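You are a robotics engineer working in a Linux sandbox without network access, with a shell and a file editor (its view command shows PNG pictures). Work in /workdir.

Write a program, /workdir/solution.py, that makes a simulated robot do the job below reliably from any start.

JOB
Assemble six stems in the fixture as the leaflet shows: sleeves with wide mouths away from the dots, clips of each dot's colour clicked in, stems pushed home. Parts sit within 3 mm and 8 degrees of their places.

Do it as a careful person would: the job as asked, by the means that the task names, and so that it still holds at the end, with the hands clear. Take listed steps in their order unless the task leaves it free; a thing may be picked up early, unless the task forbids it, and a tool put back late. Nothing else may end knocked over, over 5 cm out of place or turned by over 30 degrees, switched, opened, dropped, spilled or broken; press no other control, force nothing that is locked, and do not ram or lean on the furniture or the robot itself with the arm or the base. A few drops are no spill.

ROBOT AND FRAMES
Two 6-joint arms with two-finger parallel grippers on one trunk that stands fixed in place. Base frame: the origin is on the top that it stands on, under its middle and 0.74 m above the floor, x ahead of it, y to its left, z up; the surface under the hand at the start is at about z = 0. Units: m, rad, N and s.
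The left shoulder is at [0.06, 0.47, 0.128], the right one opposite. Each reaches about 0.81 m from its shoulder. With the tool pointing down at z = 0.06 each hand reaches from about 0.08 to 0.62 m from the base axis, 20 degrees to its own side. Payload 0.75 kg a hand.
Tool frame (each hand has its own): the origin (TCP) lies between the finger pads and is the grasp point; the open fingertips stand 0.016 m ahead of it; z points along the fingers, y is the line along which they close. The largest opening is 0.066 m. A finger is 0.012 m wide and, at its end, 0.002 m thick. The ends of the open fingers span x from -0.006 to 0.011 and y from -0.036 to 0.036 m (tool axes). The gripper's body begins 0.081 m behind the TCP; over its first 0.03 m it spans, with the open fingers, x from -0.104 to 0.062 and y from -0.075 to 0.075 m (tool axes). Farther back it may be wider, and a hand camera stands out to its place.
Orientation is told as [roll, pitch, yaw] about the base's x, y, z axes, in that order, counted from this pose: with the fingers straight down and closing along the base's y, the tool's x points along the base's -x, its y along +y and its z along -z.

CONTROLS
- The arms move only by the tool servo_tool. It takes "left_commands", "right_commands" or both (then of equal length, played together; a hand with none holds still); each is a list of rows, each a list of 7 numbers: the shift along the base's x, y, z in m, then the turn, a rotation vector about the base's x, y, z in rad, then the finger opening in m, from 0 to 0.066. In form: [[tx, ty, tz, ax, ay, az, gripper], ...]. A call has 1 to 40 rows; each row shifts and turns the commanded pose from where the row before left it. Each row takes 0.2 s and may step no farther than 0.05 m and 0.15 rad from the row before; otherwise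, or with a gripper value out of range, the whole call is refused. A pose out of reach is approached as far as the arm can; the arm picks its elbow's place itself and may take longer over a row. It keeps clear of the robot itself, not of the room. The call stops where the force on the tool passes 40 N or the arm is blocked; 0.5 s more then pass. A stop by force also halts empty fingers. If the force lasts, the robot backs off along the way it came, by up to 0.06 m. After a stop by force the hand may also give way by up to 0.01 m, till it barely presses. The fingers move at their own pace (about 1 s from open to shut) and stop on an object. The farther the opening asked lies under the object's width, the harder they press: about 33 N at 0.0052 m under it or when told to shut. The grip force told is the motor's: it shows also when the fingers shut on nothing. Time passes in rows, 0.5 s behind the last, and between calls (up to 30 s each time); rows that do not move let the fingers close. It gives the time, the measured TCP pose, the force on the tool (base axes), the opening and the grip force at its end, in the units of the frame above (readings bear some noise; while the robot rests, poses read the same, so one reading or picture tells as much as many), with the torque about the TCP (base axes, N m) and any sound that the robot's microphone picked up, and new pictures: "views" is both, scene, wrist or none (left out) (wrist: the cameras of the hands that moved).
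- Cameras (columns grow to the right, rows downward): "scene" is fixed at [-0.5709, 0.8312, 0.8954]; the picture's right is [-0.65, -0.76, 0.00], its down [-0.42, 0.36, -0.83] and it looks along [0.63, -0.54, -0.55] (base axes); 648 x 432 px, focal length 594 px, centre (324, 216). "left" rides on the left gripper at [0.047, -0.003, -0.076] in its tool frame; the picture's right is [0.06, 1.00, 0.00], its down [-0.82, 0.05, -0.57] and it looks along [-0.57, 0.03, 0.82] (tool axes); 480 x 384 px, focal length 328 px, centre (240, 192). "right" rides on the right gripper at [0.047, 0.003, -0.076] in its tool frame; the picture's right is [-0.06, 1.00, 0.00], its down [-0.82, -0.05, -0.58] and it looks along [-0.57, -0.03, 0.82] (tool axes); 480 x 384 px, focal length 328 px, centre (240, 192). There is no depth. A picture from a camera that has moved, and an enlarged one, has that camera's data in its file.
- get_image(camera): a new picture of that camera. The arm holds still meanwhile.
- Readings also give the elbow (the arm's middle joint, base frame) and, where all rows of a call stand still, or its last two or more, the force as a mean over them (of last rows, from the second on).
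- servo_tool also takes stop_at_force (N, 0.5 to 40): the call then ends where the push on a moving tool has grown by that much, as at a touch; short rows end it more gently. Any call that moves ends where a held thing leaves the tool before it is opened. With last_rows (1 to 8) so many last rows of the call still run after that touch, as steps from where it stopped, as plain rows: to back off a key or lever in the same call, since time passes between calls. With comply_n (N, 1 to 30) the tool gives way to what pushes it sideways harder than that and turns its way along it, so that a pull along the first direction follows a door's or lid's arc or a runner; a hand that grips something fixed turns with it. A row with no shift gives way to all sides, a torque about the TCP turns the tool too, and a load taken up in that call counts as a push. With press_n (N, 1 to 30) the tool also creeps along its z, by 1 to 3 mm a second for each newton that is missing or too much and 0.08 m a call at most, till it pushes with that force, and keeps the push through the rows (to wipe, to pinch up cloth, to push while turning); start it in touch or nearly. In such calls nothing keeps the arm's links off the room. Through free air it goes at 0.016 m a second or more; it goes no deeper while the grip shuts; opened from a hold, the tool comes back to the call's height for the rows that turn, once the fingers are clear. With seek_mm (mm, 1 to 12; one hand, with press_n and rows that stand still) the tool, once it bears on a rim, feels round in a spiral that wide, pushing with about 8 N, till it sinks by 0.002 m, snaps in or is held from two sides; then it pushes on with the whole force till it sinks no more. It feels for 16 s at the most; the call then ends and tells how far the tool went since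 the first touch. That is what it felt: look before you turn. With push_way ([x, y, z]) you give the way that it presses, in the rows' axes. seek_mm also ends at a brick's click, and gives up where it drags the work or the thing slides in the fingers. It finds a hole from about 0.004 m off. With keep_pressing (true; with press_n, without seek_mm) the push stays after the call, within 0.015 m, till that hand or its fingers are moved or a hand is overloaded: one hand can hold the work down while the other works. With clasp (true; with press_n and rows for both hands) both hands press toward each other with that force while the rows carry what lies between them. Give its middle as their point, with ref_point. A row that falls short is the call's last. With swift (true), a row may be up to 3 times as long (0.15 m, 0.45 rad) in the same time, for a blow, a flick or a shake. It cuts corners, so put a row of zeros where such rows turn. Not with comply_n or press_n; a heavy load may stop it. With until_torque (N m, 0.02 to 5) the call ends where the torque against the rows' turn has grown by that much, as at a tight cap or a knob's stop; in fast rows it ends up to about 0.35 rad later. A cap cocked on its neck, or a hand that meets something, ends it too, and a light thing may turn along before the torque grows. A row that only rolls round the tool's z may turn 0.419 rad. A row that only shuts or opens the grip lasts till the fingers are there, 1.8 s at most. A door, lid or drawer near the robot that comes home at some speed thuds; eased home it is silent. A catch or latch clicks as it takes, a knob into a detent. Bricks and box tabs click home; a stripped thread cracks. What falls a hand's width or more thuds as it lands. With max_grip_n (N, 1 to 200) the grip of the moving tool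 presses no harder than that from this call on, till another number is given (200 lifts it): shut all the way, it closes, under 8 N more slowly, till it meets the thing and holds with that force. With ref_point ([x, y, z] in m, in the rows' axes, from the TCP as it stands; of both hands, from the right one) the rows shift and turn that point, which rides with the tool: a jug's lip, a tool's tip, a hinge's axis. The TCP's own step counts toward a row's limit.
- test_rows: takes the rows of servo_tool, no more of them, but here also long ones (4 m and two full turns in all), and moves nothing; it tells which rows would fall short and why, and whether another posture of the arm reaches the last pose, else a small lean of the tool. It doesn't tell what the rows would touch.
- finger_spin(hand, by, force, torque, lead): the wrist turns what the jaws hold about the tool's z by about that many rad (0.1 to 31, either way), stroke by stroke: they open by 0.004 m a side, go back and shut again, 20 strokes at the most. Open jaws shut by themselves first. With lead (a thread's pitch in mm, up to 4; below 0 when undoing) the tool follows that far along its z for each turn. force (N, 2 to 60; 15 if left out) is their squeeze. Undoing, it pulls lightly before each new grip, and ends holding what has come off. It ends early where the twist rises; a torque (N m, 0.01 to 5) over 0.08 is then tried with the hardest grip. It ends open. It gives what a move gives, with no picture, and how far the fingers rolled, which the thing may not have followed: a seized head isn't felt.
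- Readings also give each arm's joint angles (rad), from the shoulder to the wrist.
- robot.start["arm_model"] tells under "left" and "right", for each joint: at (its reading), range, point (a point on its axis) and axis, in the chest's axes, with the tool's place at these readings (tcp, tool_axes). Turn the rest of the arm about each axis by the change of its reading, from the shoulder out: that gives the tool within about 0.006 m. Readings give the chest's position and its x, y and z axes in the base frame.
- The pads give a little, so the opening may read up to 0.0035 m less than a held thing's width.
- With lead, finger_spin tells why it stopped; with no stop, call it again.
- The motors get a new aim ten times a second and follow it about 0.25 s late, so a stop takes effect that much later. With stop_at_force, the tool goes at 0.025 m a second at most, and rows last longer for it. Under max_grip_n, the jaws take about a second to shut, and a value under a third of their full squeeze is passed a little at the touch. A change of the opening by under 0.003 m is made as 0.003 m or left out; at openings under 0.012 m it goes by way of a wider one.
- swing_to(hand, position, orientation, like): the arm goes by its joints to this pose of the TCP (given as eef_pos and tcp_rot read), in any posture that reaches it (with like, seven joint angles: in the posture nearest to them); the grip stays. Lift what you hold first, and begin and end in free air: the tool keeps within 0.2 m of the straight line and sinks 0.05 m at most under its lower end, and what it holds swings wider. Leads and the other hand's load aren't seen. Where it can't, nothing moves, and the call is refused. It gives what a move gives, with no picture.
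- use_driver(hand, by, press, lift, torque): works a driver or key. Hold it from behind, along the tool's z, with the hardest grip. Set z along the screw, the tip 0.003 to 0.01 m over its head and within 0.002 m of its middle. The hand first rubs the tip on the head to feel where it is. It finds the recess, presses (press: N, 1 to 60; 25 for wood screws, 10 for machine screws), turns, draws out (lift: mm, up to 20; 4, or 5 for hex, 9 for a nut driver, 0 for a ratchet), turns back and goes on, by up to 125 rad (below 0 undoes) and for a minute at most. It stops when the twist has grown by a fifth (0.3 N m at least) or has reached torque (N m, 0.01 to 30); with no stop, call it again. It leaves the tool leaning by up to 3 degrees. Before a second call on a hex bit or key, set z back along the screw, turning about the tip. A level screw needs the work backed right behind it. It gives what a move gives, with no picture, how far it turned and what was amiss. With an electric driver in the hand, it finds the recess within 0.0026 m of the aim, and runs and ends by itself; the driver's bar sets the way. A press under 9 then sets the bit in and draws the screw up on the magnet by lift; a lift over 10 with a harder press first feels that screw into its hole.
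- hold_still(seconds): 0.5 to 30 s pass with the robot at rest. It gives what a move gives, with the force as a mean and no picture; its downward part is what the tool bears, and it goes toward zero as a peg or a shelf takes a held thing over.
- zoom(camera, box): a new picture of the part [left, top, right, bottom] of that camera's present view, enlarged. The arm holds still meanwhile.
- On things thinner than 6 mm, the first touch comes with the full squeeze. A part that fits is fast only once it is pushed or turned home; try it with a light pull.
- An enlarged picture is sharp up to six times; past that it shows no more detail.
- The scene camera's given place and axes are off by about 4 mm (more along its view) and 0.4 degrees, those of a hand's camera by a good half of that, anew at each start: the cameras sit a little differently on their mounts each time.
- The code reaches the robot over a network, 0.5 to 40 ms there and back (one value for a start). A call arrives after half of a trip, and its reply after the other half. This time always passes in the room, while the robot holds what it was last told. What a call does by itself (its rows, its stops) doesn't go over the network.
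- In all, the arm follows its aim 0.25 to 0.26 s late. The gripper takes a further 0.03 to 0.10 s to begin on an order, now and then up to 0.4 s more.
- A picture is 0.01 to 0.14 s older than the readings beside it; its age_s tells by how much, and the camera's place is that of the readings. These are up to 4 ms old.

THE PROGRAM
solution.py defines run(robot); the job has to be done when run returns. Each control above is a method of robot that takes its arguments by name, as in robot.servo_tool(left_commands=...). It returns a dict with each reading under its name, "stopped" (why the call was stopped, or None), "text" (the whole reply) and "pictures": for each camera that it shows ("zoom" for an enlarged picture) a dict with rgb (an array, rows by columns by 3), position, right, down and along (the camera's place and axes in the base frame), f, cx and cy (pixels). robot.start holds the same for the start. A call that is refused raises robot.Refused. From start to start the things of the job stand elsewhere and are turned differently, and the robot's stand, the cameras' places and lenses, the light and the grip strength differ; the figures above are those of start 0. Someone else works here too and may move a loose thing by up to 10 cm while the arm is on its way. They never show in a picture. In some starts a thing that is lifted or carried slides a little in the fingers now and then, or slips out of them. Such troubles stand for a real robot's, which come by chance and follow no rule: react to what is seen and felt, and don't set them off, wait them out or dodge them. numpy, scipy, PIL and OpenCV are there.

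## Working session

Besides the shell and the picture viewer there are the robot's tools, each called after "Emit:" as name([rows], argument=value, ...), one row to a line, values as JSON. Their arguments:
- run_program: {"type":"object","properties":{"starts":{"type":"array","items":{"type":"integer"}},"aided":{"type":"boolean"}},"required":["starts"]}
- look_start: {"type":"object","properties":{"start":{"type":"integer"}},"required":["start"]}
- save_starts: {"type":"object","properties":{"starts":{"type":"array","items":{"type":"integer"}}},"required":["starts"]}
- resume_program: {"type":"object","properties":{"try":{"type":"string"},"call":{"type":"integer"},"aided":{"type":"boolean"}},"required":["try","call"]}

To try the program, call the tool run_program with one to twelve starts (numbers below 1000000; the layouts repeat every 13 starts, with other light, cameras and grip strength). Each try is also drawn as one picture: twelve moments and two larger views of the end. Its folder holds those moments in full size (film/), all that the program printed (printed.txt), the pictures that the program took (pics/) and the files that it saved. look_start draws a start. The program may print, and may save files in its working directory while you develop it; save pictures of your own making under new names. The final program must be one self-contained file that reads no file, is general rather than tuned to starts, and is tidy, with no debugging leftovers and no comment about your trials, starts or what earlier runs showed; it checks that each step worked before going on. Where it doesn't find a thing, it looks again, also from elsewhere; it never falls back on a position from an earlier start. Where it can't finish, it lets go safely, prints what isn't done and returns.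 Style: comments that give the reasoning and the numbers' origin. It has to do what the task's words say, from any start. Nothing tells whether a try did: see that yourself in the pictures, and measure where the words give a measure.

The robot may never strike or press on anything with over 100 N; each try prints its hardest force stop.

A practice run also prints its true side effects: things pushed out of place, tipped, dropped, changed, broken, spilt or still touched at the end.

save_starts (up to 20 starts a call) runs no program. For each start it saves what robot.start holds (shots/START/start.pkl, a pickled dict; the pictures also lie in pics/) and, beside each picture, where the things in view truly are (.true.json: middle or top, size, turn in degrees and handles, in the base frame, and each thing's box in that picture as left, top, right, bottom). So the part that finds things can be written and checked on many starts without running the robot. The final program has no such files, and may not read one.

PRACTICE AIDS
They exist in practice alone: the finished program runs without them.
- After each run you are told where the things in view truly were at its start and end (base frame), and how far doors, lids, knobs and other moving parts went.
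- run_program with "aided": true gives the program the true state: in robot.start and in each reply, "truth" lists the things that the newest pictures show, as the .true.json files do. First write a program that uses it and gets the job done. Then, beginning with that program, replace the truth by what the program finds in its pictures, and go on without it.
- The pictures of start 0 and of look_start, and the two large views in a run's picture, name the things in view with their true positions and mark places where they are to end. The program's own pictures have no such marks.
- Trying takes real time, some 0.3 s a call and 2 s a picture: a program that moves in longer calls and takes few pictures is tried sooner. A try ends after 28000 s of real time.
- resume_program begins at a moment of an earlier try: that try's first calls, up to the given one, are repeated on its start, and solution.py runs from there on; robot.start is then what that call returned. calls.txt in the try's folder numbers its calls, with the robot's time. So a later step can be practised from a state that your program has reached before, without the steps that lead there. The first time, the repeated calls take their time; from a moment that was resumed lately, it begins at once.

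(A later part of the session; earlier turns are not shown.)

```bash
cd /workdir && cat dev/p2_vision.py dev/p3_shapes.py
```

```text
# ----------------------------------------------------------------------------- pictures

FAINT = 0.03        # a slope of 3 % per pixel is half believed to be an edge: thrice the grain

# Colours as log(red / green), log(blue / green). They lie at least 0.28 apart, and a
# camera's cast shifts them by less than 0.1.
PALETTE = {"grey": (0, -0.03), "table": (-0.2, -0.22), "wood": (0.24, -0.36), "orange": (0.6, -0.66),
           "red": (0.75, -0.1), "green": (-0.52, -0.44), "blue": (-0.33, 0.42)}


class Picture:
    """A hand camera's picture. Points given to it are in the camera's own frame."""

    def __init__(self, data):
        self.rgb = np.asarray(data["rgb"])
        self.f = data["f"]
        self.centre = np.array([data["cx"], data["cy"]]) - 0.5
        self.size = np.array(self.rgb.shape[1::-1])
        # In logarithms a contrast does not depend on how bright the light is; the offset
        # keeps the grain of dark parts from counting as contrast.
        self.log = cv2.GaussianBlur(np.log(self.rgb.astype(np.float32) + 20), (0, 0), 0.7)
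        self.free = np.ones(self.rgb.shape[:2], np.uint8)
        self._maps = self._colours = None

    def project(self, points):
        return points[..., :2] / np.maximum(points[..., 2:], 1) * self.f + self.centre

    def rays(self, pixels):
        flat = (np.asarray(pixels, float) - self.centre) / self.f
        return np.concatenate([flat, np.ones_like(flat[..., :1])], -1)

    def cover(self, polygon):
        """Leave out what lies behind this polygon, and 3 px of blur round it."""
        corners = np.round(self.project(polygon)).astype(np.int32)
        cv2.fillPoly(self.free, [corners], 0)
        cv2.polylines(self.free, [corners], True, 0, 6)

    def shows(self, pixels):
        i = np.clip(np.round(pixels).astype(int), 0, self.size - 1)
        return (i > 2).all(-1) & (i < self.size - 3).all(-1) & (self.free[i[..., 1], i[..., 0]] > 0)

    def colours(self):
        """For each pixel, the index of the nearest colour of the palette."""
        if self._colours is None:
            log = np.log(cv2.GaussianBlur(self.rgb.astype(np.float32), (0, 0), 1.0) + 10)
            tint = log[..., [0, 2]] - log[..., 1:2]
            self._colours = ((tint[:, :, None] - np.float32(list(PALETTE.values()))) ** 2).sum(3).argmin(2)
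        return self._colours

    def share(self, colour, points):
        """What share of these points shows this colour; 0 if hardly any is in view."""
        pixels = self.project(points)
        u, v = np.round(pixels[self.shows(pixels)]).astype(int).T
        return float(np.mean(self.colours()[v, u] == list(PALETTE).index(colour))) if len(u) > len(points) / 4 else 0.0

    def patches(self, camera, colour, length, width, height):
        """Poses in the world, best first, where a level rectangle of this size has this
        colour and its surroundings have not. Which end is which is left open."""
        like = self.colours() == list(PALETTE).index(colour)
        layers = np.dstack([like * self.free, self.free]).astype(np.float32)
        distance = (height - camera[2, 3]) / camera[2, 2]
        cell = max(distance / 200, min(width / 6, 5))
        count = int(2.2 * distance / cell)
        lens = np.array([[self.f, 0, self.centre[0]], [0, self.f, self.centre[1]], [0, 0, 1]])
        margin = min(0.45 * width + 2, 10)
        boxes = [(int((length + m) / cell) | 1, int((width + m) / cell) | 1) for m in (0, 2 * margin, 4 * margin)]
        found = []
        for yaw in np.linspace(0, np.pi, int(np.clip(2.5 * length / width, 16, 72)), endpoint=False):
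            plane = shift(*apply(camera, (0, 0, distance))) @ turn(z=yaw) @ shift(-count * cell / 2, -count * cell / 2)
            warp = lens @ (inv(camera) @ plane)[:3, [0, 1, 3]] * [cell, cell, 1]
            flat = cv2.warpPerspective(layers, warp, (count, count), flags=cv2.WARP_INVERSE_MAP | cv2.INTER_LINEAR)
            inner, middle, outer = (cv2.boxFilter(flat, -1, box, normalize=False, borderType=cv2.BORDER_CONSTANT)
                                    for box in boxes)
            ring, in_view = outer - middle, inner[..., 1] / np.prod(boxes[0])
            score = (inner[..., 0] / (inner[..., 1] + 1e-3) - ring[..., 0] / (ring[..., 1] + 1e-3)) * np.sqrt(np.abs(in_view))
            score = cv2.GaussianBlur(score * (in_view > 0.5), (0, 0), 0.6)
            for v, u in np.argwhere((score > 0.45) & (score >= cv2.dilate(score, np.ones(boxes[0][::-1])))):
                found.append((score[v, u], plane @ shift(u * cell, v * cell)))
        kept = []
        for _, T in sorted(found, key=lambda item: -item[0]):
            if not any((np.abs(apply(inv(other), T[:3, 3])[:2]) < (0.6 * length, width + 4)).all() for other in kept):
                kept.append(T)
        return kept

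    def edge_maps(self):
        """For eight directions, how surely each pixel lies on an edge with that normal."""
        if self._maps is None:
            gx, gy = cv2.Sobel(self.log, -1, 1, 0) / 8, cv2.Sobel(self.log, -1, 0, 1) / 8
            xx, xy, yy = (gx * gx).mean(2), (gx * gy).mean(2), (gy * gy).mean(2)
            self._maps = []
            for a in np.arange(8) * np.pi / 4:
                swing = (xx - yy) / 2 * np.float32(np.cos(a)) + xy * np.float32(np.sin(a))
                across, along = (np.sqrt(np.maximum((xx + yy) / 2 + s * swing, 0)) for s in (1, -1))
                excess = np.maximum(across - along, 0) ** 2
                self._maps.append(excess / (excess + np.float32(FAINT ** 2)) * self.free)
        return self._maps

    def nearest_edges(self, pixels, normals, sigma):
        """How far along each normal the likeliest edge lies, and how likely it is."""
        reach = np.ceil(2.5 * sigma) + 1
        steps = np.arange(-reach - 1, reach + 1.01, 0.5)
        line = pixels[:, None] + normals[:, None] * steps[:, None]
        beside = normals[:, None, ::-1] * [-1, 1]
        profile = sum(cv2.remap(self.log, (line + s * beside).astype(np.float32), None, cv2.INTER_LINEAR,
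                                borderMode=cv2.BORDER_REPLICATE) for s in (-1.5, 0, 1.5)) / 3
        slope = np.sqrt((((profile[:, 4:] - profile[:, :-4]) / 2) ** 2).mean(2))
        before, here, after = slope[:, :-2], slope[:, 1:-1], slope[:, 2:]
        offsets = steps[3:-3] + 0.25 * (before - after) / np.minimum(before - 2 * here + after, -1e-9)
        peaks = (here >= before) & (here > after) & (here > FAINT / 3) & self.shows(line[:, 3:-3])
        likely = peaks * here ** 2 / (here ** 2 + FAINT ** 2) * np.exp(-0.5 * (offsets / sigma).clip(-9, 9) ** 2)
        best = np.arange(len(pixels)), likely.argmax(1)
        return np.where(likely[best] > 0, offsets[best], 0), likely[best]


class Match:
    """Fits a shape's edges to a picture, starting from a guess of its pose in the camera.

    The guess comes with a covariance along the shape's own axes. Blockers are other things
    (shape, pose in the camera) that may hide parts of it. Afterwards `pose` is the result,
    `information` what the picture alone tells about it, `score` the share of the edges in
    view that are there, and `seen` their number."""

    def __init__(self, picture, shape, guess, covariance, blockers=()):
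        self.picture, self.shape, self.blockers = picture, shape, blockers
        self.guess, self.covariance = guess, covariance
        self.pose, self.information, self.score, self.seen, self.merit = guess, np.zeros((6, 6)), 0.0, 0, -np.inf
        for start, sigma in self._starts():
            self._refine(start, sigma)

    def _view(self, T):
        """The edge points in sight: pixels, normals, and the pixels' derivatives by a twist."""
        edges = self.shape.edges(inv(T)[:3, 3])
        points = apply(T, edges[:, :3])
        keep = points[:, 2] > 20
        for shape, place in self.blockers:
            keep &= ~shape.hides(apply(inv(place), points), inv(place)[:3, 3], 0.7)
        edges, points = edges[keep], points[keep]
        pixels = self.picture.project(points)
        lens = np.concatenate([np.tile(np.eye(2), (len(points), 1, 1)), -points[:, :2, None] / points[:, 2:, None]], 2)
        by_shift = lens @ T[:3, :3] * (self.picture.f / points[:, 2, None, None])
        tangents = (by_shift @ edges[:, 3:, None])[..., 0]
        normals = tangents[:, ::-1] * [1, -1] / (np.linalg.norm(tangents, axis=1, keepdims=True) + 1e-9)
        return pixels, normals, np.concatenate([by_shift, np.cross(edges[:, None, :3], by_shift)], 2)

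    def _starts(self):
        """Where the guess is looser than an edge search can span, try a grid of poses within
        2.5 sigma, each at every shift in the picture, and start from the best few."""
        pixels, normals, slopes = self._view(self.guess)
        inside = self.picture.shows(pixels)
        if inside.sum() < 10:
            return []
        root = np.linalg.cholesky(self.covariance)
        slopes = slopes[inside] @ root
        across = (normals[inside, None] @ slopes)[:, 0]
        if norm(across) / np.sqrt(len(across)) < 1.2:
            return [(self.guess, 2.0)]
        shifting = slopes.mean(0)
        others = np.linalg.svd(shifting)[2][2:].T
        _, sizes, modes = np.linalg.svd(across @ others / np.sqrt(len(across)), full_matrices=False)
        pitch = 2.0
        while np.prod(2 * np.floor(2.5 * sizes / pitch) + 1) > 130:
            pitch *= 1.1
        axes = [np.arange(-np.floor(2.5 * s / pitch), np.floor(2.5 * s / pitch) + 1) * pitch / max(s, 1e-9) for s in sizes]
        grid = np.stack(np.meshgrid(*axes), -1).reshape(-1, 4)
        grid = grid[np.linalg.norm(grid, axis=1) < 3] @ modes @ others.T
        reach = int(min(3 * np.linalg.norm(shifting, axis=1).max() + 2, 60))
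        maps = [np.pad(cv2.GaussianBlur(m, (0, 0), 0.5 * pitch), 2 * reach) for m in self.picture.edge_maps()]
        moves = np.stack(np.meshgrid(*[np.arange(-reach, reach + 1)] * 2), -1) @ np.linalg.pinv(shifting).T
        found = []
        for deviation in grid:
            pixels, normals, _ = self._view(self.guess @ untwist(root @ deviation))
            kinds = np.round(np.arctan2(normals[:, 1], normals[:, 0]) * 8 / np.pi).astype(int) % 8
            near = ((pixels > -reach) & (pixels < self.picture.size + reach - 1)).all(1)
            stride = near.sum() // 250 + 1
            votes = np.zeros(moves.shape[:2], np.float32)
            for (u, v), kind in zip(np.round(pixels[near][::stride]).astype(int) + reach, kinds[near][::stride]):
                votes += maps[kind][v:v + 2 * reach + 1, u:u + 2 * reach + 1]
            votes *= stride * np.exp(-0.01 * ((moves + deviation) ** 2).sum(2))
            best = np.unravel_index(votes.argmax(), votes.shape)
            found.append((votes[best], deviation + moves[best]))
        found.sort(key=lambda item: -item[0])
        return [(self.guess @ untwist(root @ deviation), 1.2 * pitch) for _, deviation in found[:4]]

    def _refine(self, T, first_sigma):
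        """Gauss-Newton steps on the edges' offsets, with an ever narrower search."""
        # A seventh unknown is how many pixels fatter shade and blur make the thing look,
        # lest that be taken for its being nearer.
        stiffness, fat = block_diag(np.linalg.inv(self.covariance), 1 / 0.5 ** 2), 0.0
        for sigma in np.r_[np.geomspace(first_sigma, 1.0, 6), 1.0, 1.0]:
            pixels, normals, slopes = self._view(T)
            inside = self.picture.shows(pixels)
            if inside.sum() < 10:
                return
            pixels, normals = pixels[inside], normals[inside]
            outward = np.sign(((pixels - pixels.mean(0)) * normals).sum(1))
            offsets, likely = self.picture.nearest_edges(pixels + fat * outward[:, None] * normals, normals, sigma)
            rows = np.c_[(normals[:, None] @ slopes[inside])[:, 0], outward]
            deviation, step = np.r_[twist(inv(self.guess) @ T), fat], np.zeros(7)
            # Neighbouring points err alike, so together they count as 40 at most, of 0.4 px each.
            trust = likely * min(1, 40 / len(rows)) / 0.4 ** 2
            for _ in range(3):
                weights = trust / (1 + ((offsets - rows @ step) / (0.7 * sigma)) ** 2)
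                normal = rows.T * weights @ rows
                step = np.linalg.solve(normal + stiffness, rows.T @ (weights * offsets) - stiffness @ deviation)
            T, fat = T @ untwist(step[:6]), fat + step[6]
        information = normal[:6, :6] - np.outer(normal[6, :6], normal[6, :6]) / (normal[6, 6] + stiffness[6, 6])
        merit = likely.sum() * likely.mean() * np.exp(-0.005 * deviation @ stiffness @ deviation)
        if merit > self.merit:
            self.pose, self.information, self.merit = T, information, merit
            self.score, self.seen, self.fat = likely.mean(), len(likely), fat

# ----------------------------------------------------------------------------- the things
# All sizes are the things' own, measured in close-up pictures. The world is the fixture's
# frame: origin on the table under its middle, x along the row of bays, the dots towards -y.

PITCH = 48.0                                # from bay to bay
PLATE, BEAM, POSTS = 12.0, 29.6, 45.4       # heights of the fixture's three levels
DOT_Y, DOT_RADIUS = -72.0, 8.4
SLEEVE_AXIS = 12.5                          # above whatever a sleeve lies on
SEAT = 42.5                                 # height of a seated sleeve's axis
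POCKET = 3.0                                # the pocket's middle, along the sleeve
STEM_AXIS = 5.5                             # above the table
CLIP_ON_RACK = 20.0                         # height of a clip's middle


def bay_x(bay):
    return PITCH * (bay - 2.5)


def fixture_shape():
    shape = Shape()
    shape.box((-149.5, -99.3, 0), (149.5, 67.6, PLATE))
    shape.chain([(-149.5, -99.3, PLATE), (149.5, -99.3, PLATE), (149.5, 67.6, PLATE), (-149.5, 67.6, PLATE)],
                [50, 30, 50, 30])
    for x in map(bay_x, range(6)):
        shape.arc(np.array([x, DOT_Y, PLATE]), *np.eye(3)[:2], DOT_RADIUS, 16)
        shape.box((x - 7.9, -56, PLATE), (x + 7.9, 56, BEAM))
        for sx in (-1, 1):
            shape.line((x + sx * 7.9, -40.15, BEAM), (x + sx * 7.9, 40.15, BEAM), 16)
            for sy in (-1, 1):
                def at(across, along, z):
                    return x + sx * across, sy * along, z
                # A block under each end of the beam carries two L-shaped posts.
                shape.box(at(0, 40.15, PLATE), at(19.4, 56, BEAM))
                shape.box(at(15.15, 40.15, PLATE), at(19.4, 56, POSTS))
                shape.box(at(11.95, 51.7, PLATE), at(19.4, 56, POSTS))
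                outline = [(19.4, 56), (11.95, 56), (11.95, 51.7), (15.15, 51.7), (15.15, 40.15), (19.4, 40.15)]
                shape.chain([at(a, b, POSTS) for a, b in outline], [3, 1, 1, 4, 1, 6])
                shape.chain([at(0, 56, PLATE), at(19.4, 56, PLATE), at(19.4, 56, POSTS)], [4, 6])
                shape.chain([at(7.9, 40.15, PLATE), at(19.4, 40.15, PLATE), at(19.4, 40.15, POSTS)], [2, 6])
                shape.chain([at(0, 56, BEAM), at(11.95, 56, BEAM), at(11.95, 56, POSTS)], [3, 3])
                shape.line(at(7.9, 40.15, BEAM), at(15.15, 40.15, BEAM), 2)
    return shape


def sleeve_shape():
    """x runs from the wide mouth to the narrow one, and the clip's pocket faces up."""
    shape = Shape()
    wide, waist, narrow, rib = 13.4, 11.65, 11.95, 13.4
    near, far, floor, rails = -6.5, 12.4, 8.7, 10.85        # the pocket
    for end, radius, mouth in ((-1, wide, 9.5), (1, narrow, 8.0)):
        shape.tube(end * 51, radius - 1.3, end * 49.7, radius, 1)
        shape.ring(end * 49.7, radius, 24)
        shape.ring(end * 51, radius - 1.3, 24)
        shape.ring(end * 51, mouth, 20)
    shape.tube(-49.7, wide, -11.15, wide, 14)
    shape.tube(-11.15, waist, near, waist, 2)
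    shape.tube(far, waist, 24, waist, 0)
    shape.tube(24, narrow, 49.7, narrow, 10)
    shape.ring(-11.15, wide, 14, 80)
    shape.ring(-11.15, waist, 10, 70)
    for a, b in ((14.55, 17.1), (21.3, 23.95)):
        shape.tube(a, rib, b, rib, 0)
        shape.ring(a, rib, 12, 75)
        shape.ring(b, rib, 12, 75)
    shape.box((near, -8, -8), (far, 8, floor))
    for x in (near, far):
        shape.ring(x, waist, 6, 30)
        shape.line((x, -6.4, floor), (x, 6.4, floor), 5)
    for s in (-1, 1):
        for a, b in ((-13.9, -11.3), (14.55, 17.1), (21.3, 23.95)):     # lugs at the sides
            shape.box((a, 0, -3.3), (b, s * 16.55, 3.3))
            shape.chain([(a, s * 13, 3.3), (a, s * 16.55, 3.3), (b, s * 16.55, 3.3), (b, s * 13, 3.3)], [2, 2, 2])
            for x in (a, b):
                shape.chain([(x, s * 16.55, 3.3), (x, s * 16.55, -3.3), (x, s * 13, -3.3)], [2, 2])
        shape.box((near, s * 6.4, 0), (far, s * 8.2, rails))
        shape.chain([(near, s * 6.4, rails), (far, s * 6.4, rails), (far, s * 8.2, rails), (near, s * 8.2, rails)],
                    [8, 1, 8, 1])
        shape.line((near, s * 6.4, floor), (far, s * 6.4, floor), 6)
    return shape


def stem_shape():
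    """x runs from the forked head to the tip; the fork's slot is upright."""
    shape = Shape()
    profile = [(108, 2.7), (106, 4.5), (-68.8, 4.5), (-72.3, 7.0), (-75.9, 5.8), (-85.0, 5.8)]
    for a, b, count in zip(profile, profile[1:], (2, 45, 2, 2, 4)):
        shape.tube(*a, *b, count)
    shape.ring(108, 2.7, 10)
    shape.ring(106, 4.5, 12)
    shape.ring(-72.3, 7.0, 8, 90)
    for a, b, y0, y1, z, counts in ((-85.0, -92.9, -8.2, 8.2, 5.0, [2, 6, 2, 6]),       # the collar
                                    (-92.9, -108, 2.9, 7.25, 4.8, [5, 2, 5]),           # the prongs
                                    (-92.9, -108, -2.9, -7.25, 4.8, [5, 2, 5])):
        shape.box((a, y0, -z), (b, y1, z))
        for s in (-1, 1):
            shape.chain([(a, y0, s * z), (b, y0, s * z), (b, y1, s * z), (a, y1, s * z)], counts)
        for y in (y0, y1):
            shape.line((b, y, -z), (b, y, z), 3)
    return shape


def clip_shape():
    """A frame that is open towards +x, where its roller sits."""
    shape = Shape()
    x, y, z, inner, back = 8.5, 5.4, 3.5, 3.7, -5.4
    shape.box((-x, -y, -z), (back, y, z))
    shape.box((-x, -y, -z), (2, y, -1))
    shape.chain([(x, inner, z), (x, y, z), (-x, y, z), (-x, -y, z), (x, -y, z), (x, -inner, z), (back, -inner, z),
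                 (back, inner, z)], [1, 10, 7, 10, 1, 8, 5, 8])
    shape.line((-x, -y, -z), (-x, y, -z), 7)
    for s in (-1, 1):
        shape.box((-x, s * inner, -z), (x, s * y, z))
        shape.chain([(-x, s * y, z), (-x, s * y, -z), (x, s * y, -z), (x, s * y, z)], [4, 10, 4])
        shape.chain([(x, s * y, -z), (x, s * inner, -z), (x, s * inner, z)], [1, 4])
    return shape


def leaflet_shape():
    """The origin is the middle of its foot; it leans back by 30 degrees."""
    shape = Shape()
    shape.chain([(0, 210, 0), (151, 210, 263), (151, -210, 263), (0, -210, 0)], [40] * 4)
    return shape


def finger_shape(opening):
    """The fingers' sharp outlines in the hand's frame."""
    shape = Shape()
    for s in (-1, 1):
        y = opening / 2
        shape.chain([(-22.97, s * (y + 5.03), -50), (-4.97, s * y, 0), (4.97, s * y, 0), (4.97, s * (y + 1.78), 0),
                     (9.92, s * (y + 13), -25)], [25, 10, 2, 16])
    return shape


def finger_shadows(opening):
    """Two polygons in the hand's frame that cover all that the camera sees of the fingers."""
    outline = np.array([(-30, 7, -70), (-5, 0, 0), (5, 0, 0), (5, 1.8, 0), (14, 21, -44), (15, 70, -44), (-30, 70, -70)])
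    return [(outline + (0, opening / 2, 0)) * (1, s, 1) for s in (-1, 1)]


FIXTURE, SLEEVE, STEM, CLIP, LEAFLET = fixture_shape(), sleeve_shape(), stem_shape(), clip_shape(), leaflet_shape()
```

```bash
cd /workdir && cat dev/p4_arm.py
```

```text
# ----------------------------------------------------------------------------- the arms
# The hand's frame has the tool's axes, with its origin between the fingertips.

FINGERTIPS = shift(3.8, 0, 16)
MOUNTS = {      # the cameras in the hand's frame, from the robot's description
    "left": shift(43.2, -2.76, -91.5) @ turn(*np.array([-28.1, -26.43, 83.63]) * DEG),
    "right": shift(43.2, 2.76, -91.5) @ turn(*np.array([-26.86, -28.55, 90.23]) * DEG)}
JOINTS = [0, 1, 3, 4, 5, 6]     # of the seven readings; the third is a dummy

GAINS = np.array([80, 230, 230, 50, 50, 26]) * 1e3   # N mm / rad; the joints' stiffness
SLACK = np.array([4, 12, 8, 1.5, 3, 4]) * 1e-3      # rad; most of each joint's dead band by friction

# The readings are off by several degrees and millimetres. A Kalman filter learns why from
# every picture of a known thing. Its parts, with their standard deviations beforehand:
OFFSETS, SAG, WRIST, STAND, LOCAL = slice(0, 6), slice(6, 8), slice(8, 14), slice(14, 20), slice(20, 26)
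DOUBT = np.r_[np.array([1.5, 1, 1, 2.5, 2.5, 2.5]) * DEG,    # each joint's zero
              np.array([1.0, 1.0]) * DEG,                    # shoulder and elbow at full stretch
              spread(2, 2, 2, 1, 1, 1),                      # the hand on its wrist
              spread(1, 1, 2, 0.1, 0.1, 0.1),                # the arm's base in the world
              spread(0.6, 0.6, 0.8, 0.15, 0.15, 0.15)]       # the rest, which varies with posture

Sighting = namedtuple("Sighting", "pose score merit state doubt")


class Mishap(Exception):
    """A step did not go as planned; it may be tried again."""


def hand_pose(x=0.0, y=0.0, z=0.0, yaw=0.0, pitch=0.0, roll=0.0):
    """Fingers down, the camera looking along `yaw`; a positive pitch tips its view down."""
    return shift(x, y, z) @ turn(z=yaw) @ turn(y=pitch) @ turn(x=roll) @ pose(DOWN)


class Arm:
    def __init__(self, robot, side):
        self.robot, self.side = robot, side
        model, chest = robot.start["arm_model"][side], np.array(robot.start["chest position"])
        self.axes = np.array([np.array(model["axis"][j]) / norm(model["axis"][j]) for j in JOINTS])
        self.pivots = (np.array(model["point"])[JOINTS] + chest) * 1000
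        self.limits = np.array(model["range"])[JOINTS]
        self.home_q = np.array(model["at"])[JOINTS]
        self.home = axes_pose(model["tool_axes"], (np.array(model["tcp"]) + chest) * 1000)
        self.mount = MOUNTS[side]
        self.base = np.eye(4)               # the robot's base frame in the world
        self.state, self.doubt = np.zeros(26), np.diag(DOUBT ** 2)
        self.opening = 66.0                 # as last ordered
        self.q = self.home_q
        self.lead = np.zeros(6)             # how far each joint's aim is ahead of the joint
        self.load = None                    # the part between the fingers,
        self.held = None                    # and its pose in the hand's frame
        self.sounds = ""
        self._note(robot.start)

    # ---- where the hand is

    def _note(self, reply):
        side = self.side
        q = np.array(reply[side + "_joint angles"])[JOINTS]
        # What the model can't explain fades over about half a radian of joint travel.
        keep = np.ones(26)
        keep[LOCAL] = np.exp(-norm(q - self.q) / 0.6)
        self.state = self.state * keep
        self.doubt = self.doubt * np.outer(keep, keep) + np.diag((1 - keep ** 2) * DOUBT ** 2)
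        self.q = q
        R = Rotation.from_euler("xyz", reply[side + "_tcp_rot"]).as_matrix() @ DOWN
        # The pose is read more finely than the joints, so the difference is carried along.
        self.finer = gap(self._chain(q)[0], pose(R, np.array(reply[side + "_eef_pos"]) * 1000))
        self.width = reply[side + "_gripper_width"] * 1000
        self.force = self.base[:3, :3] @ reply[side + "_force"]

    def _chain(self, q):
        """The tool's pose in the base frame for these joint angles, and its Jacobian."""
        R, p, axes, pivots = np.eye(3), np.zeros(3), [], []
        for axis, pivot, angle in zip(self.axes, self.pivots, q - self.home_q):
            axes.append(R @ axis)
            pivots.append(R @ pivot + p)
            R = R @ cv2.Rodrigues(axis * angle)[0]
            p = pivots[-1] - R @ pivot
        tool = pose(R, p) @ self.home
        return tool, np.vstack([np.cross(axes, tool[:3, 3] - pivots).T, np.transpose(axes)])

    def _true(self, q, state):
        """The hand's pose in the world when the joints read q."""
        bent = q + state[OFFSETS]
        bent[1:3] -= state[SAG] * self._chain(q)[1][2, 1:3] / 600      # by the weight's lever
        tool = nudge(self._chain(bent)[0], self.finer)
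        return nudge(untwist(state[STAND]) @ self.base @ tool @ FINGERTIPS @ untwist(state[WRIST]), state[LOCAL])

    @property
    def hand(self):
        return self._true(self.q, self.state)

    @property
    def camera(self):
        return self.hand @ self.mount

    def links(self, q):
        """Points along the forearm in the world, from the upper arm's far corner (300 mm
        from the shoulder, straight up when that joint reads 0) to the wrist."""
        swing = q[0] * self.axes[0, 2]
        corner = self.pivots[1] + 300 * np.r_[np.sin(q[1]) * np.array([np.cos(swing), np.sin(swing)]), np.cos(q[1])]
        wrist = apply(self._chain(q)[0] @ inv(self.home), self.pivots[4])
        return apply(self.base, np.linspace(corner, wrist, 6))

    def anchor(self, base, loose):
        """Move the world's origin: the robot's base frame lies at this pose in it, this surely."""
        self.base = base
        self.doubt[STAND, STAND] += np.diag(loose ** 2)

    def joints_for(self, hand, near=None):
        """The joint readings that put the hand at this pose, or None. Without `near`, the
        search starts with the elbow up and the wrist's last joint in mid range."""
        q = near
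        if near is None:
            here, there = apply(inv(self.base), hand[:3, 3]) - self.pivots[1], self.home[:3, 3] - self.pivots[1]
            swing = np.angle(complex(*here[:2]) / complex(*there[:2])) * self.axes[0, 2]
            q = np.array([self.home_q[0] + swing, 0.3, 1.5, 0, 1.35, 0])
            q[5] = twist(inv(self._true(q, self.state)) @ hand)[5] * np.sign(self.axes[5] @ self.home[:3, 2])
        for _ in range(25):
            error = gap(inv(self.base) @ self._true(q, self.state) @ inv(FINGERTIPS), inv(self.base) @ hand @ inv(FINGERTIPS))
            if norm(error[:3]) < 0.03 and norm(error[3:]) < 2e-4:
                q = np.r_[q[:5], np.angle(np.exp(1j * q[5]))]
                return q if (q > self.limits[:, 0]).all() and (q < self.limits[:, 1]).all() else None
            step = np.linalg.solve(self._chain(q + self.state[OFFSETS])[1], error)
            q = q + step / max(1, np.abs(step).max() / 0.4)
            if q[2] < 0.1:      # the elbow is straight: out of reach
                return None
        return None

    # ---- looking

    def picture(self):
        picture = Picture(self.robot.get_image(camera=self.side)["pictures"][self.side])
        for polygon in finger_shadows(self.width):
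            picture.cover(apply(inv(self.mount), polygon))
        return picture

    def find_mount(self):
        """The camera sits a little differently each time; the open fingers show how."""
        picture = Picture(self.robot.get_image(camera=self.side)["pictures"][self.side])
        match = Match(picture, finger_shape(self.width), inv(MOUNTS[self.side]),
                      np.diag(spread(2.5, 2, 3, 0.3, 0.3, 0.3) ** 2))
        if match.score > 0.6:
            self.mount = inv(match.pose)
        return match.score > 0.6

    def sight(self, picture, shape, guess, loose, blockers=()):
        """Match a thing near the guess (a pose in the world; `loose` is its spread). The
        difference is shared between the thing and the filter, by how unsure each is."""
        def seen(x):
            return inv(self._true(self.q, self.state + x[:26]) @ self.mount) @ guess @ untwist(x[26:])
        expected = seen(np.zeros(32))
        slopes = np.array([twist(inv(expected) @ seen(d)) for d in np.eye(32) * 1e-4]).T / 1e-4
        doubt = block_diag(self.doubt, np.diag(loose ** 2))
        joint = slopes @ doubt @ slopes.T + np.diag(spread(0.1, 0.1, 0.1, 0.03, 0.03, 0.03) ** 2)
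        view = inv(self.camera)
        match = Match(picture, shape, expected, joint, [(s, view @ T) for s, T in blockers])
        gain, x = doubt @ slopes.T @ np.linalg.inv(joint), np.zeros(32)
        for _ in range(3):
            x = gain @ (twist(inv(seen(x)) @ match.pose) + slopes @ x)
        shrink = match.information @ np.linalg.inv(np.eye(6) + joint @ match.information)
        return Sighting(guess @ untwist(x[26:]), match.score if match.seen >= 25 else 0.0, match.merit,
                        self.state + x[:26], (doubt - doubt @ slopes.T @ shrink @ slopes @ doubt)[:26, :26])

    def locate(self, picture, shape, guesses, loose, blockers=(), enough=0.45):
        """The thing's pose in the world, from the guess that fits best, or None. If it is
        there, the filter learns from it."""
        best = max((self.sight(picture, shape, guess, loose, blockers) for guess in guesses), key=lambda s: s.merit)
        if best.score < enough:
            return None
        self.state, self.doubt = best.state, best.doubt
        self.base, self.state[STAND] = untwist(self.state[STAND]) @ self.base, 0
        return best.pose

    def locate_held(self, picture, shape, guess, loose, enough=0.4):
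        """The same for a thing between the fingers; poses are in the hand's frame."""
        match = Match(picture, shape, inv(self.mount) @ guess, np.diag(loose ** 2))
        return self.mount @ match.pose if match.score >= enough and match.seen >= 20 else None

    def aimed(self, hand, point):
        """This pose slid sideways until the point shows just short of the fingertips, in the
        part of the picture that the fingers leave free (5 to 25 degrees off the hand's z)."""
        eye, ray = apply(hand, self.mount[:3, 3]), hand[:3, :3] @ (-np.tan(17 * DEG), 0, 1)
        return shift(*(point - eye - ray * (point[2] - eye[2]) / ray[2])) @ hand

    # ---- moving

    def along(self, start, goal):
        """Hand poses and joints about every 40 mm or 0.25 rad of the way that `go` takes."""
        q0, q1 = self.joints_for(start), self.joints_for(goal)
        if q0 is None or q1 is None:
            yield goal, None
            return
        count, q = int(max(norm(gap(start, goal)[:3]) / 40, np.abs(q1 - q0).max() / 0.25)) + 1, q0
        for t in np.arange(1, count + 1) / count:
            hand = pose(self._true(q0 + t * (q1 - q0), self.state)[:3, :3], start[:3, 3] + t * gap(start, goal)[:3])
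            q = self.joints_for(hand, q)
            yield hand, q

    def _steps(self, q0, q1, pace):
        """A straight line for the tool, turned as the joints would turn it, so that the
        wrist goes round the way that it can. `pace` is in mm a row."""
        first, last = self._chain(q0)[0], self._chain(q1)[0]
        count = int(max(norm(last[:3, 3] - first[:3, 3]) / pace, np.abs(q1 - q0).max() / 0.2)) + 1
        while True:
            path = [pose(self._chain(q0 + t * (q1 - q0))[0][:3, :3], first[:3, 3] + t * (last[:3, 3] - first[:3, 3]))
                    for t in np.linspace(0, 1, count + 1)]
            steps = np.array([gap(a, b) for a, b in zip(path, path[1:])])
            if np.linalg.norm(steps[:, 3:], axis=1).max() < 0.14:       # the controls allow 0.15
                return steps
            count += 1 + count // 10

    def _rows(self, steps):
        return [[*map(float, step[:3] / 1000), *map(float, step[3:]), self.opening / 1000] for step in steps]

    def _send(self, steps):
        rows, before = self._rows(steps), self.q
        ordered = np.linalg.solve(self._chain(before)[1], np.sum(steps, 0))
        for i in range(0, len(rows), 40):
            reply = self.robot.servo_tool(**{self.side + "_commands": rows[i:i + 40]}, views="none")
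            self._note(reply)
            self.sounds += str(reply.get("heard") or "")
            if reply["stopped"]:
                self.lead = np.zeros(6)
                raise Mishap(f"the {self.side} arm was stopped: {reply['stopped']}")
        moved = self.q - before
        self.lead = np.where(np.abs(moved) > 0.005, np.sign(moved) * SLACK, np.clip(self.lead + ordered - moved, -SLACK, SLACK))

    def go(self, hand, pace=45.0):
        """Move by the difference between where the hand is and this pose. A joint that turns
        back first gets its dead band on top, or the hand would swerve by several mm."""
        q = self.joints_for(hand, self.q if norm(gap(self.hand, hand)[3:]) < 0.5 else None)
        if q is None:
            raise Mishap(f"the {self.side} arm can't reach")
        steps = self._steps(self.q, q, pace)
        first, last = self._chain(self.q)[1], self._chain(q)[1]
        going, ending = (np.linalg.solve(J, step) * len(steps) for J, step in ((first, steps[0]), (last, steps[-1])))
        early = np.where(np.abs(going) > 0.002, np.sign(going) * SLACK, self.lead)
        late = np.where(np.abs(ending) > 0.02, np.sign(ending) * SLACK, early)
        steps = np.vstack([first @ (early - self.lead), steps, last @ (late - early)])
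        self._send([step for step in steps if step.any()] or [np.zeros(6)])
        if np.abs(ending).max() > 0.2:
            self.lead = late

    def trim(self, error):
        """Take out a small level error by the wrist alone, whose dead bands are the least."""
        J = self._chain(self.q)[1][:, 3:]
        wanted = self.base[:3, :3].T @ [error[0], error[1], 0]
        self._send([J @ np.linalg.solve(J[[0, 1, 5]], [wanted[0], wanted[1], error[5]])])

    def settle(self, hand, within, tries=6, pace=20.0):
        """Soft joints with friction stop short, so go again until the hand is close enough.
        `within` holds the tolerances across the table and in height."""
        for _ in range(tries):
            error = gap(self.hand, hand)
            upright = abs(error[2]) < within[1] and norm(error[3:]) < 1.5 * DEG
            if upright and norm(error[:2]) < within[0]:
                return
            if upright and norm(error[:2]) < 2.5:
                self.trim(error)
            else:
                self.go(hand, pace)

    def feel(self, way, distance, step=3.0):
        """Advance in steps until the hand lags 2.5 mm behind them, and take the lag back.
        The force readings are too full of friction to tell a light touch. True if it touched."""
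        start, ordered = self.hand[:3, 3], 0.0
        while ordered < distance:
            self._send([np.r_[self.base[:3, :3].T @ way * step, 0, 0, 0]])
            ordered += step
            lag = ordered - (self.hand[:3, 3] - start) @ way
            if lag > 2.5:
                self._send([np.r_[self.base[:3, :3].T @ way * -lag, 0, 0, 0]])
                return True
        return False

    def lean(self, force):
        """Push with this much more force. The arm is five times softer sideways than
        outwards, so each joint is wound up by its own share of the load."""
        J = self._chain(self.q)[1]
        force = self.base[:3, :3].T @ force
        lever = (self._chain(self.q)[0] @ FINGERTIPS)[:3, 3] - self._chain(self.q)[0][:3, 3]
        step = J @ (J.T @ np.r_[force, np.cross(lever, force)] / GAINS)
        count = int(max(norm(step[:3]) / 8, norm(step[3:]) / 0.1)) + 1
        self._send([step / count] * count)

    def grip(self, opening):
        """Open or shut. A row that only changes the grip lasts until the fingers are there."""
        self.opening = float(opening)
        self._send(np.zeros((1, 6)))
```

```bash
cd /workdir && cat dev/p5_plan.py
```

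```text
# ----------------------------------------------------------------------------- planning

CRUISE = 90.0       # fingertips in transit: 30 mm over the filled fixture, for load and sag
OWN_SIDE = 590.0    # the table's half width; a wall or other furniture stands beyond
FAR_SIDE = 320.0    # the other arm waits beyond this

# The outside of the hand is a cross: the fingers' rail, a bracket ahead and the camera behind.
BODY = np.array([(x, y, z) for x in (-30, 25) for y in (-75, -38, 0, 38, 75) for z in (-75, -115)]
                + [(x, y, z) for x, z in ((-108, -105), (-108, -150), (-70, -105), (58, -97)) for y in (-24, 24)]
                + [(x, y, z) for x in (-30, 30) for y in (-35, 35) for z in (-180, -235)], float)
FINGERS = np.array([(x, s * y, z) for x, y, z in ((0, 24, 0), (10, 36, -25), (14, 45, -44), (-23, 30, -50)) for s in (-1, 1)], float)

# What tells the parts apart, and how each is taken. The size is that of its patch of colour,
# `height` that of its axis where it waits, `gripped` what the fingers read on it. They take
# it at one of the `spots` along it, their lowest corner `depth` under its axis, at one of the `pitches`.
Kind = namedtuple("Kind", "name shape colour length width height opening gripped spots depth ends pitches")
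Grasp = namedtuple("Grasp", "cost hand spot")      # the hand's pose in the part's frame

# A sleeve is taken between its lugs, and a clip by its upper half, clear of the pocket's rails.
SLEEVES = Kind("sleeve", SLEEVE, "grey", 96, 20, SLEEVE_AXIS, 42, 28.1, (1.6,), 6.0, (0, np.pi), (0, -8, 8, -16, 16, -23, 23, -30, 30))
CLIPS = {colour: Kind(colour + " clip", CLIP, colour, 16, 10, CLIP_ON_RACK, 24, 10.3, (0,), 0.5, (0, np.pi), SLEEVES.pitches)
         for colour in ("red", "green", "blue")}
# A stem is taken behind its middle, leaning back, so that the camera sees the tip ahead.
STEMS = Kind("stem", STEM, "orange", 210, 7, STEM_AXIS, 26, 8.0, (-50, -30, -12), 4.0, (0,), (-12, -18, -6, -24, 0, 8, 16))


class Part:
    def __init__(self, kind, place, score=1.0, flat=True):
        self.kind, self.pose, self.score = kind, place, score
        self.flat = flat                    # lying level at its kind's height


def raised(hand, z=CRUISE):
    return shift(z=max(z - hand[2, 3], 0)) @ hand


def grasp_pose(kind, end, pitch):
    """The hand, from the spot where it takes the part. The fingertips are 10 mm wide, so a corner dips with pitch;
    they are set so that the slanting pads stay centred on the spot."""
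    ahead = -(2 + 1.5 * kind.depth) * np.sin(pitch)
    return turn(z=end) @ hand_pose(ahead, 0, 5 * abs(np.sin(pitch)) - kind.depth, 0, pitch)


class Planner:
    """Chooses grasps, viewpoints and routes that the arms can reach without touching anything."""

    def __init__(self, arms):
        self.arms = arms
        # Upright cylinders in the base frame (centre, radius, top): the mast, which leans back,
        # and the arms' feet and turrets.
        self.columns = [((x, 0), radius, top) for x, radius, top in ((-10, 50, 65), (-10, 34, 135), (-25, 30, 250), (-70, 50, 2000))]
        self.columns += [(arm.pivots[0, :2], radius, top) for arm in arms for radius, top in ((100, 25), (88, 55), (75, 80), (55, 170))]
        self.blocks = []                    # (pose in the world, low corner, high corner)
        self.fixture = []                   # more such blocks, which the fingers may enter to work

    def distances(self, arm, points, fixture=True):
        """How far each of these points in the world is from the nearest fixed thing."""
        p, outwards = apply(inv(arm.base), points), points[:, 1] * np.sign(arm.pivots[0, 1])
        gaps = [OWN_SIDE - outwards, FAR_SIDE + outwards]
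        gaps += [np.maximum(np.hypot(*(p[:, :2] - centre).T) - radius, p[:, 2] - top) for centre, radius, top in self.columns]
        for place, low, high in self.blocks + (self.fixture if fixture else []):
            p = apply(inv(place), points)
            gaps.append(np.maximum(low - p, p - high).max(1))
        return np.min(gaps, 0)

    def strain(self, arm, hand, q, load=(), working=False):
        """A cost for one pose: 0 if easy, growing near obstacles and the ends of the joints'
        ranges, infinite if unsafe. `load` holds points of a carried part in the hand's frame."""
        if q is None or q[2] < 0.5 or abs(q[5]) > 2.93:
            return np.inf
        body, tips = apply(hand, BODY), apply(hand, np.vstack([FINGERS, *load]))
        room = min(self.distances(arm, body).min(), body[:, 2].min() - 25,      # loose parts are 25 mm high
                   self.distances(arm, tips, not working).min(),
                   self.distances(arm, arm.links(q)).min() - 26)                # half a link's width
        if room < 6:
            return np.inf
        return max(0, 25 - room) / 5 + 8 * max(0, 1.0 - q[2]) + 5 * max(0, abs(q[5]) - 2.6)

    def cost(self, arm, hands, working=True):
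        """The worst strain among these poses."""
        worst = 0.0
        for hand in hands:
            worst = max(worst, self.strain(arm, hand, arm.joints_for(hand), working=working))
            if worst == np.inf:
                break
        return worst

    def easiest(self, arm, hands):
        """The first of these poses that is easy, else the least hard."""
        return min(hands, key=lambda hand: max(self.cost(arm, [hand]), 3))

    def above(self, arm, hand):
        """Where a vertical approach to this pose begins. That is at cruising height, but lower
        where the arm would be at full stretch or would lean back against the wall."""
        heights = [z for z in (CRUISE, 72, 55) if z > hand[2, 3] + 28] or [max(hand[2, 3], CRUISE)]
        costs = [self.cost(arm, [raised(hand, z)], False) + (CRUISE - z) / 12 for z in heights]
        return raised(hand, heights[np.argmin(costs)])

    def grasp(self, arm, part, places):
        """The best way for this arm to take a part and hold it at all these places. To reach
        farther or dodge something, the hand may come rolled or turned; the pads then pull the
        part into line."""
        kind, best = part.kind, Grasp(np.inf, None, None)
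        for spot, end, pitch in product(kind.spots, kind.ends, kind.pitches):
            hand = grasp_pose(kind, end, pitch * DEG)
            fixed = abs(pitch - kind.pitches[0]) / 8 + abs(spot - kind.spots[0]) / 8
            if fixed < best.cost:
                fixed += self.cost(arm, [place @ shift(spot) @ hand for place in places])
            for roll, yaw in [(0, 0)] + [(s * a, s * b) for a, b in ((7, 0), (14, 0), (0, 10), (20, 0), (0, 18)) for s in (-1, 1)]:
                cost = fixed + abs(roll) / 3 + abs(yaw) / 2
                askew = shift(spot) @ turn(z=yaw * DEG) @ turn(x=roll * DEG) @ hand
                if cost < best.cost and cost + self.cost(arm, [part.pose @ askew], not part.flat) < best.cost:
                    over = self.above(arm, part.pose @ askew)
                    cost += self.cost(arm, [part.pose @ askew, over], not part.flat) + (CRUISE - over[2, 3]) / 12
                    best = min(best, Grasp(cost, askew, spot), key=lambda grasp: grasp.cost)
        return best

    def viewpoint(self, arm, point, distance, yaws=range(0, 360, 30)):
        """A hand pose from which the camera looks at this point, as steeply as may be, or None."""
        best = (np.inf, None)
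        for pitch in (15, 0, -15):
            for yaw in yaws:
                hand = hand_pose(0, 0, 0, yaw * DEG, pitch * DEG)
                hand = shift(*(point - apply(hand @ arm.mount, (0, 0, distance)))) @ hand
                q = arm.joints_for(hand)
                cost = self.strain(arm, hand, q)
                if cost < np.inf:
                    best = min(best, (cost + (15 - pitch) / 10 + norm(q - arm.q) / 2, hand), key=lambda item: item[0])
        return best[1]

    def route(self, arm, goal):
        """Hand poses that lead to a goal in free air: up if need be, then straight across if
        that is free, else by way of one pose in the open in front of the arm's base."""
        load = []
        if arm.load:
            kind = arm.load.kind
            ends = product(np.linspace(-0.53, 0.53, 7) * kind.length, (-0.7 * kind.width, 0.7 * kind.width), [-0.6 * kind.width])
            load = [apply(arm.held, list(ends))]
        start = arm.hand
        if start[2, 3] < 50 or self.strain(arm, start, arm.q, load) == np.inf:
            start = self.above(arm, start)

        def free(a, b):
            return all(q is not None and (self.strain(arm, hand, q, load) < np.inf or norm(gap(hand, goal)[:3]) < 1)
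                       for hand, q in arm.along(a, b))

        if free(start, goal):
            return [start, goal]
        inward = -np.sign(arm.pivots[0, 1])
        vias = [arm.base @ shift(*arm.pivots[0, :2]) @ turn(z=inward * swing * DEG) @ hand_pose(radius, 0, z, yaw * DEG)
                for swing, radius, z, yaw in product((15, 35, 55, 75), (260, 340, 420), (CRUISE, 180), range(-150, 151, 50))]
        vias.sort(key=lambda via: sum(norm(d[:3]) + 60 * norm(d[3:]) for d in (gap(start, via), gap(via, goal))))
        for via in vias:
            if self.strain(arm, via, arm.joints_for(via), load) < np.inf and free(start, via) and free(via, goal):
                return [start, via, goal]
        raise Mishap(f"the {arm.side} arm finds no free way")
```

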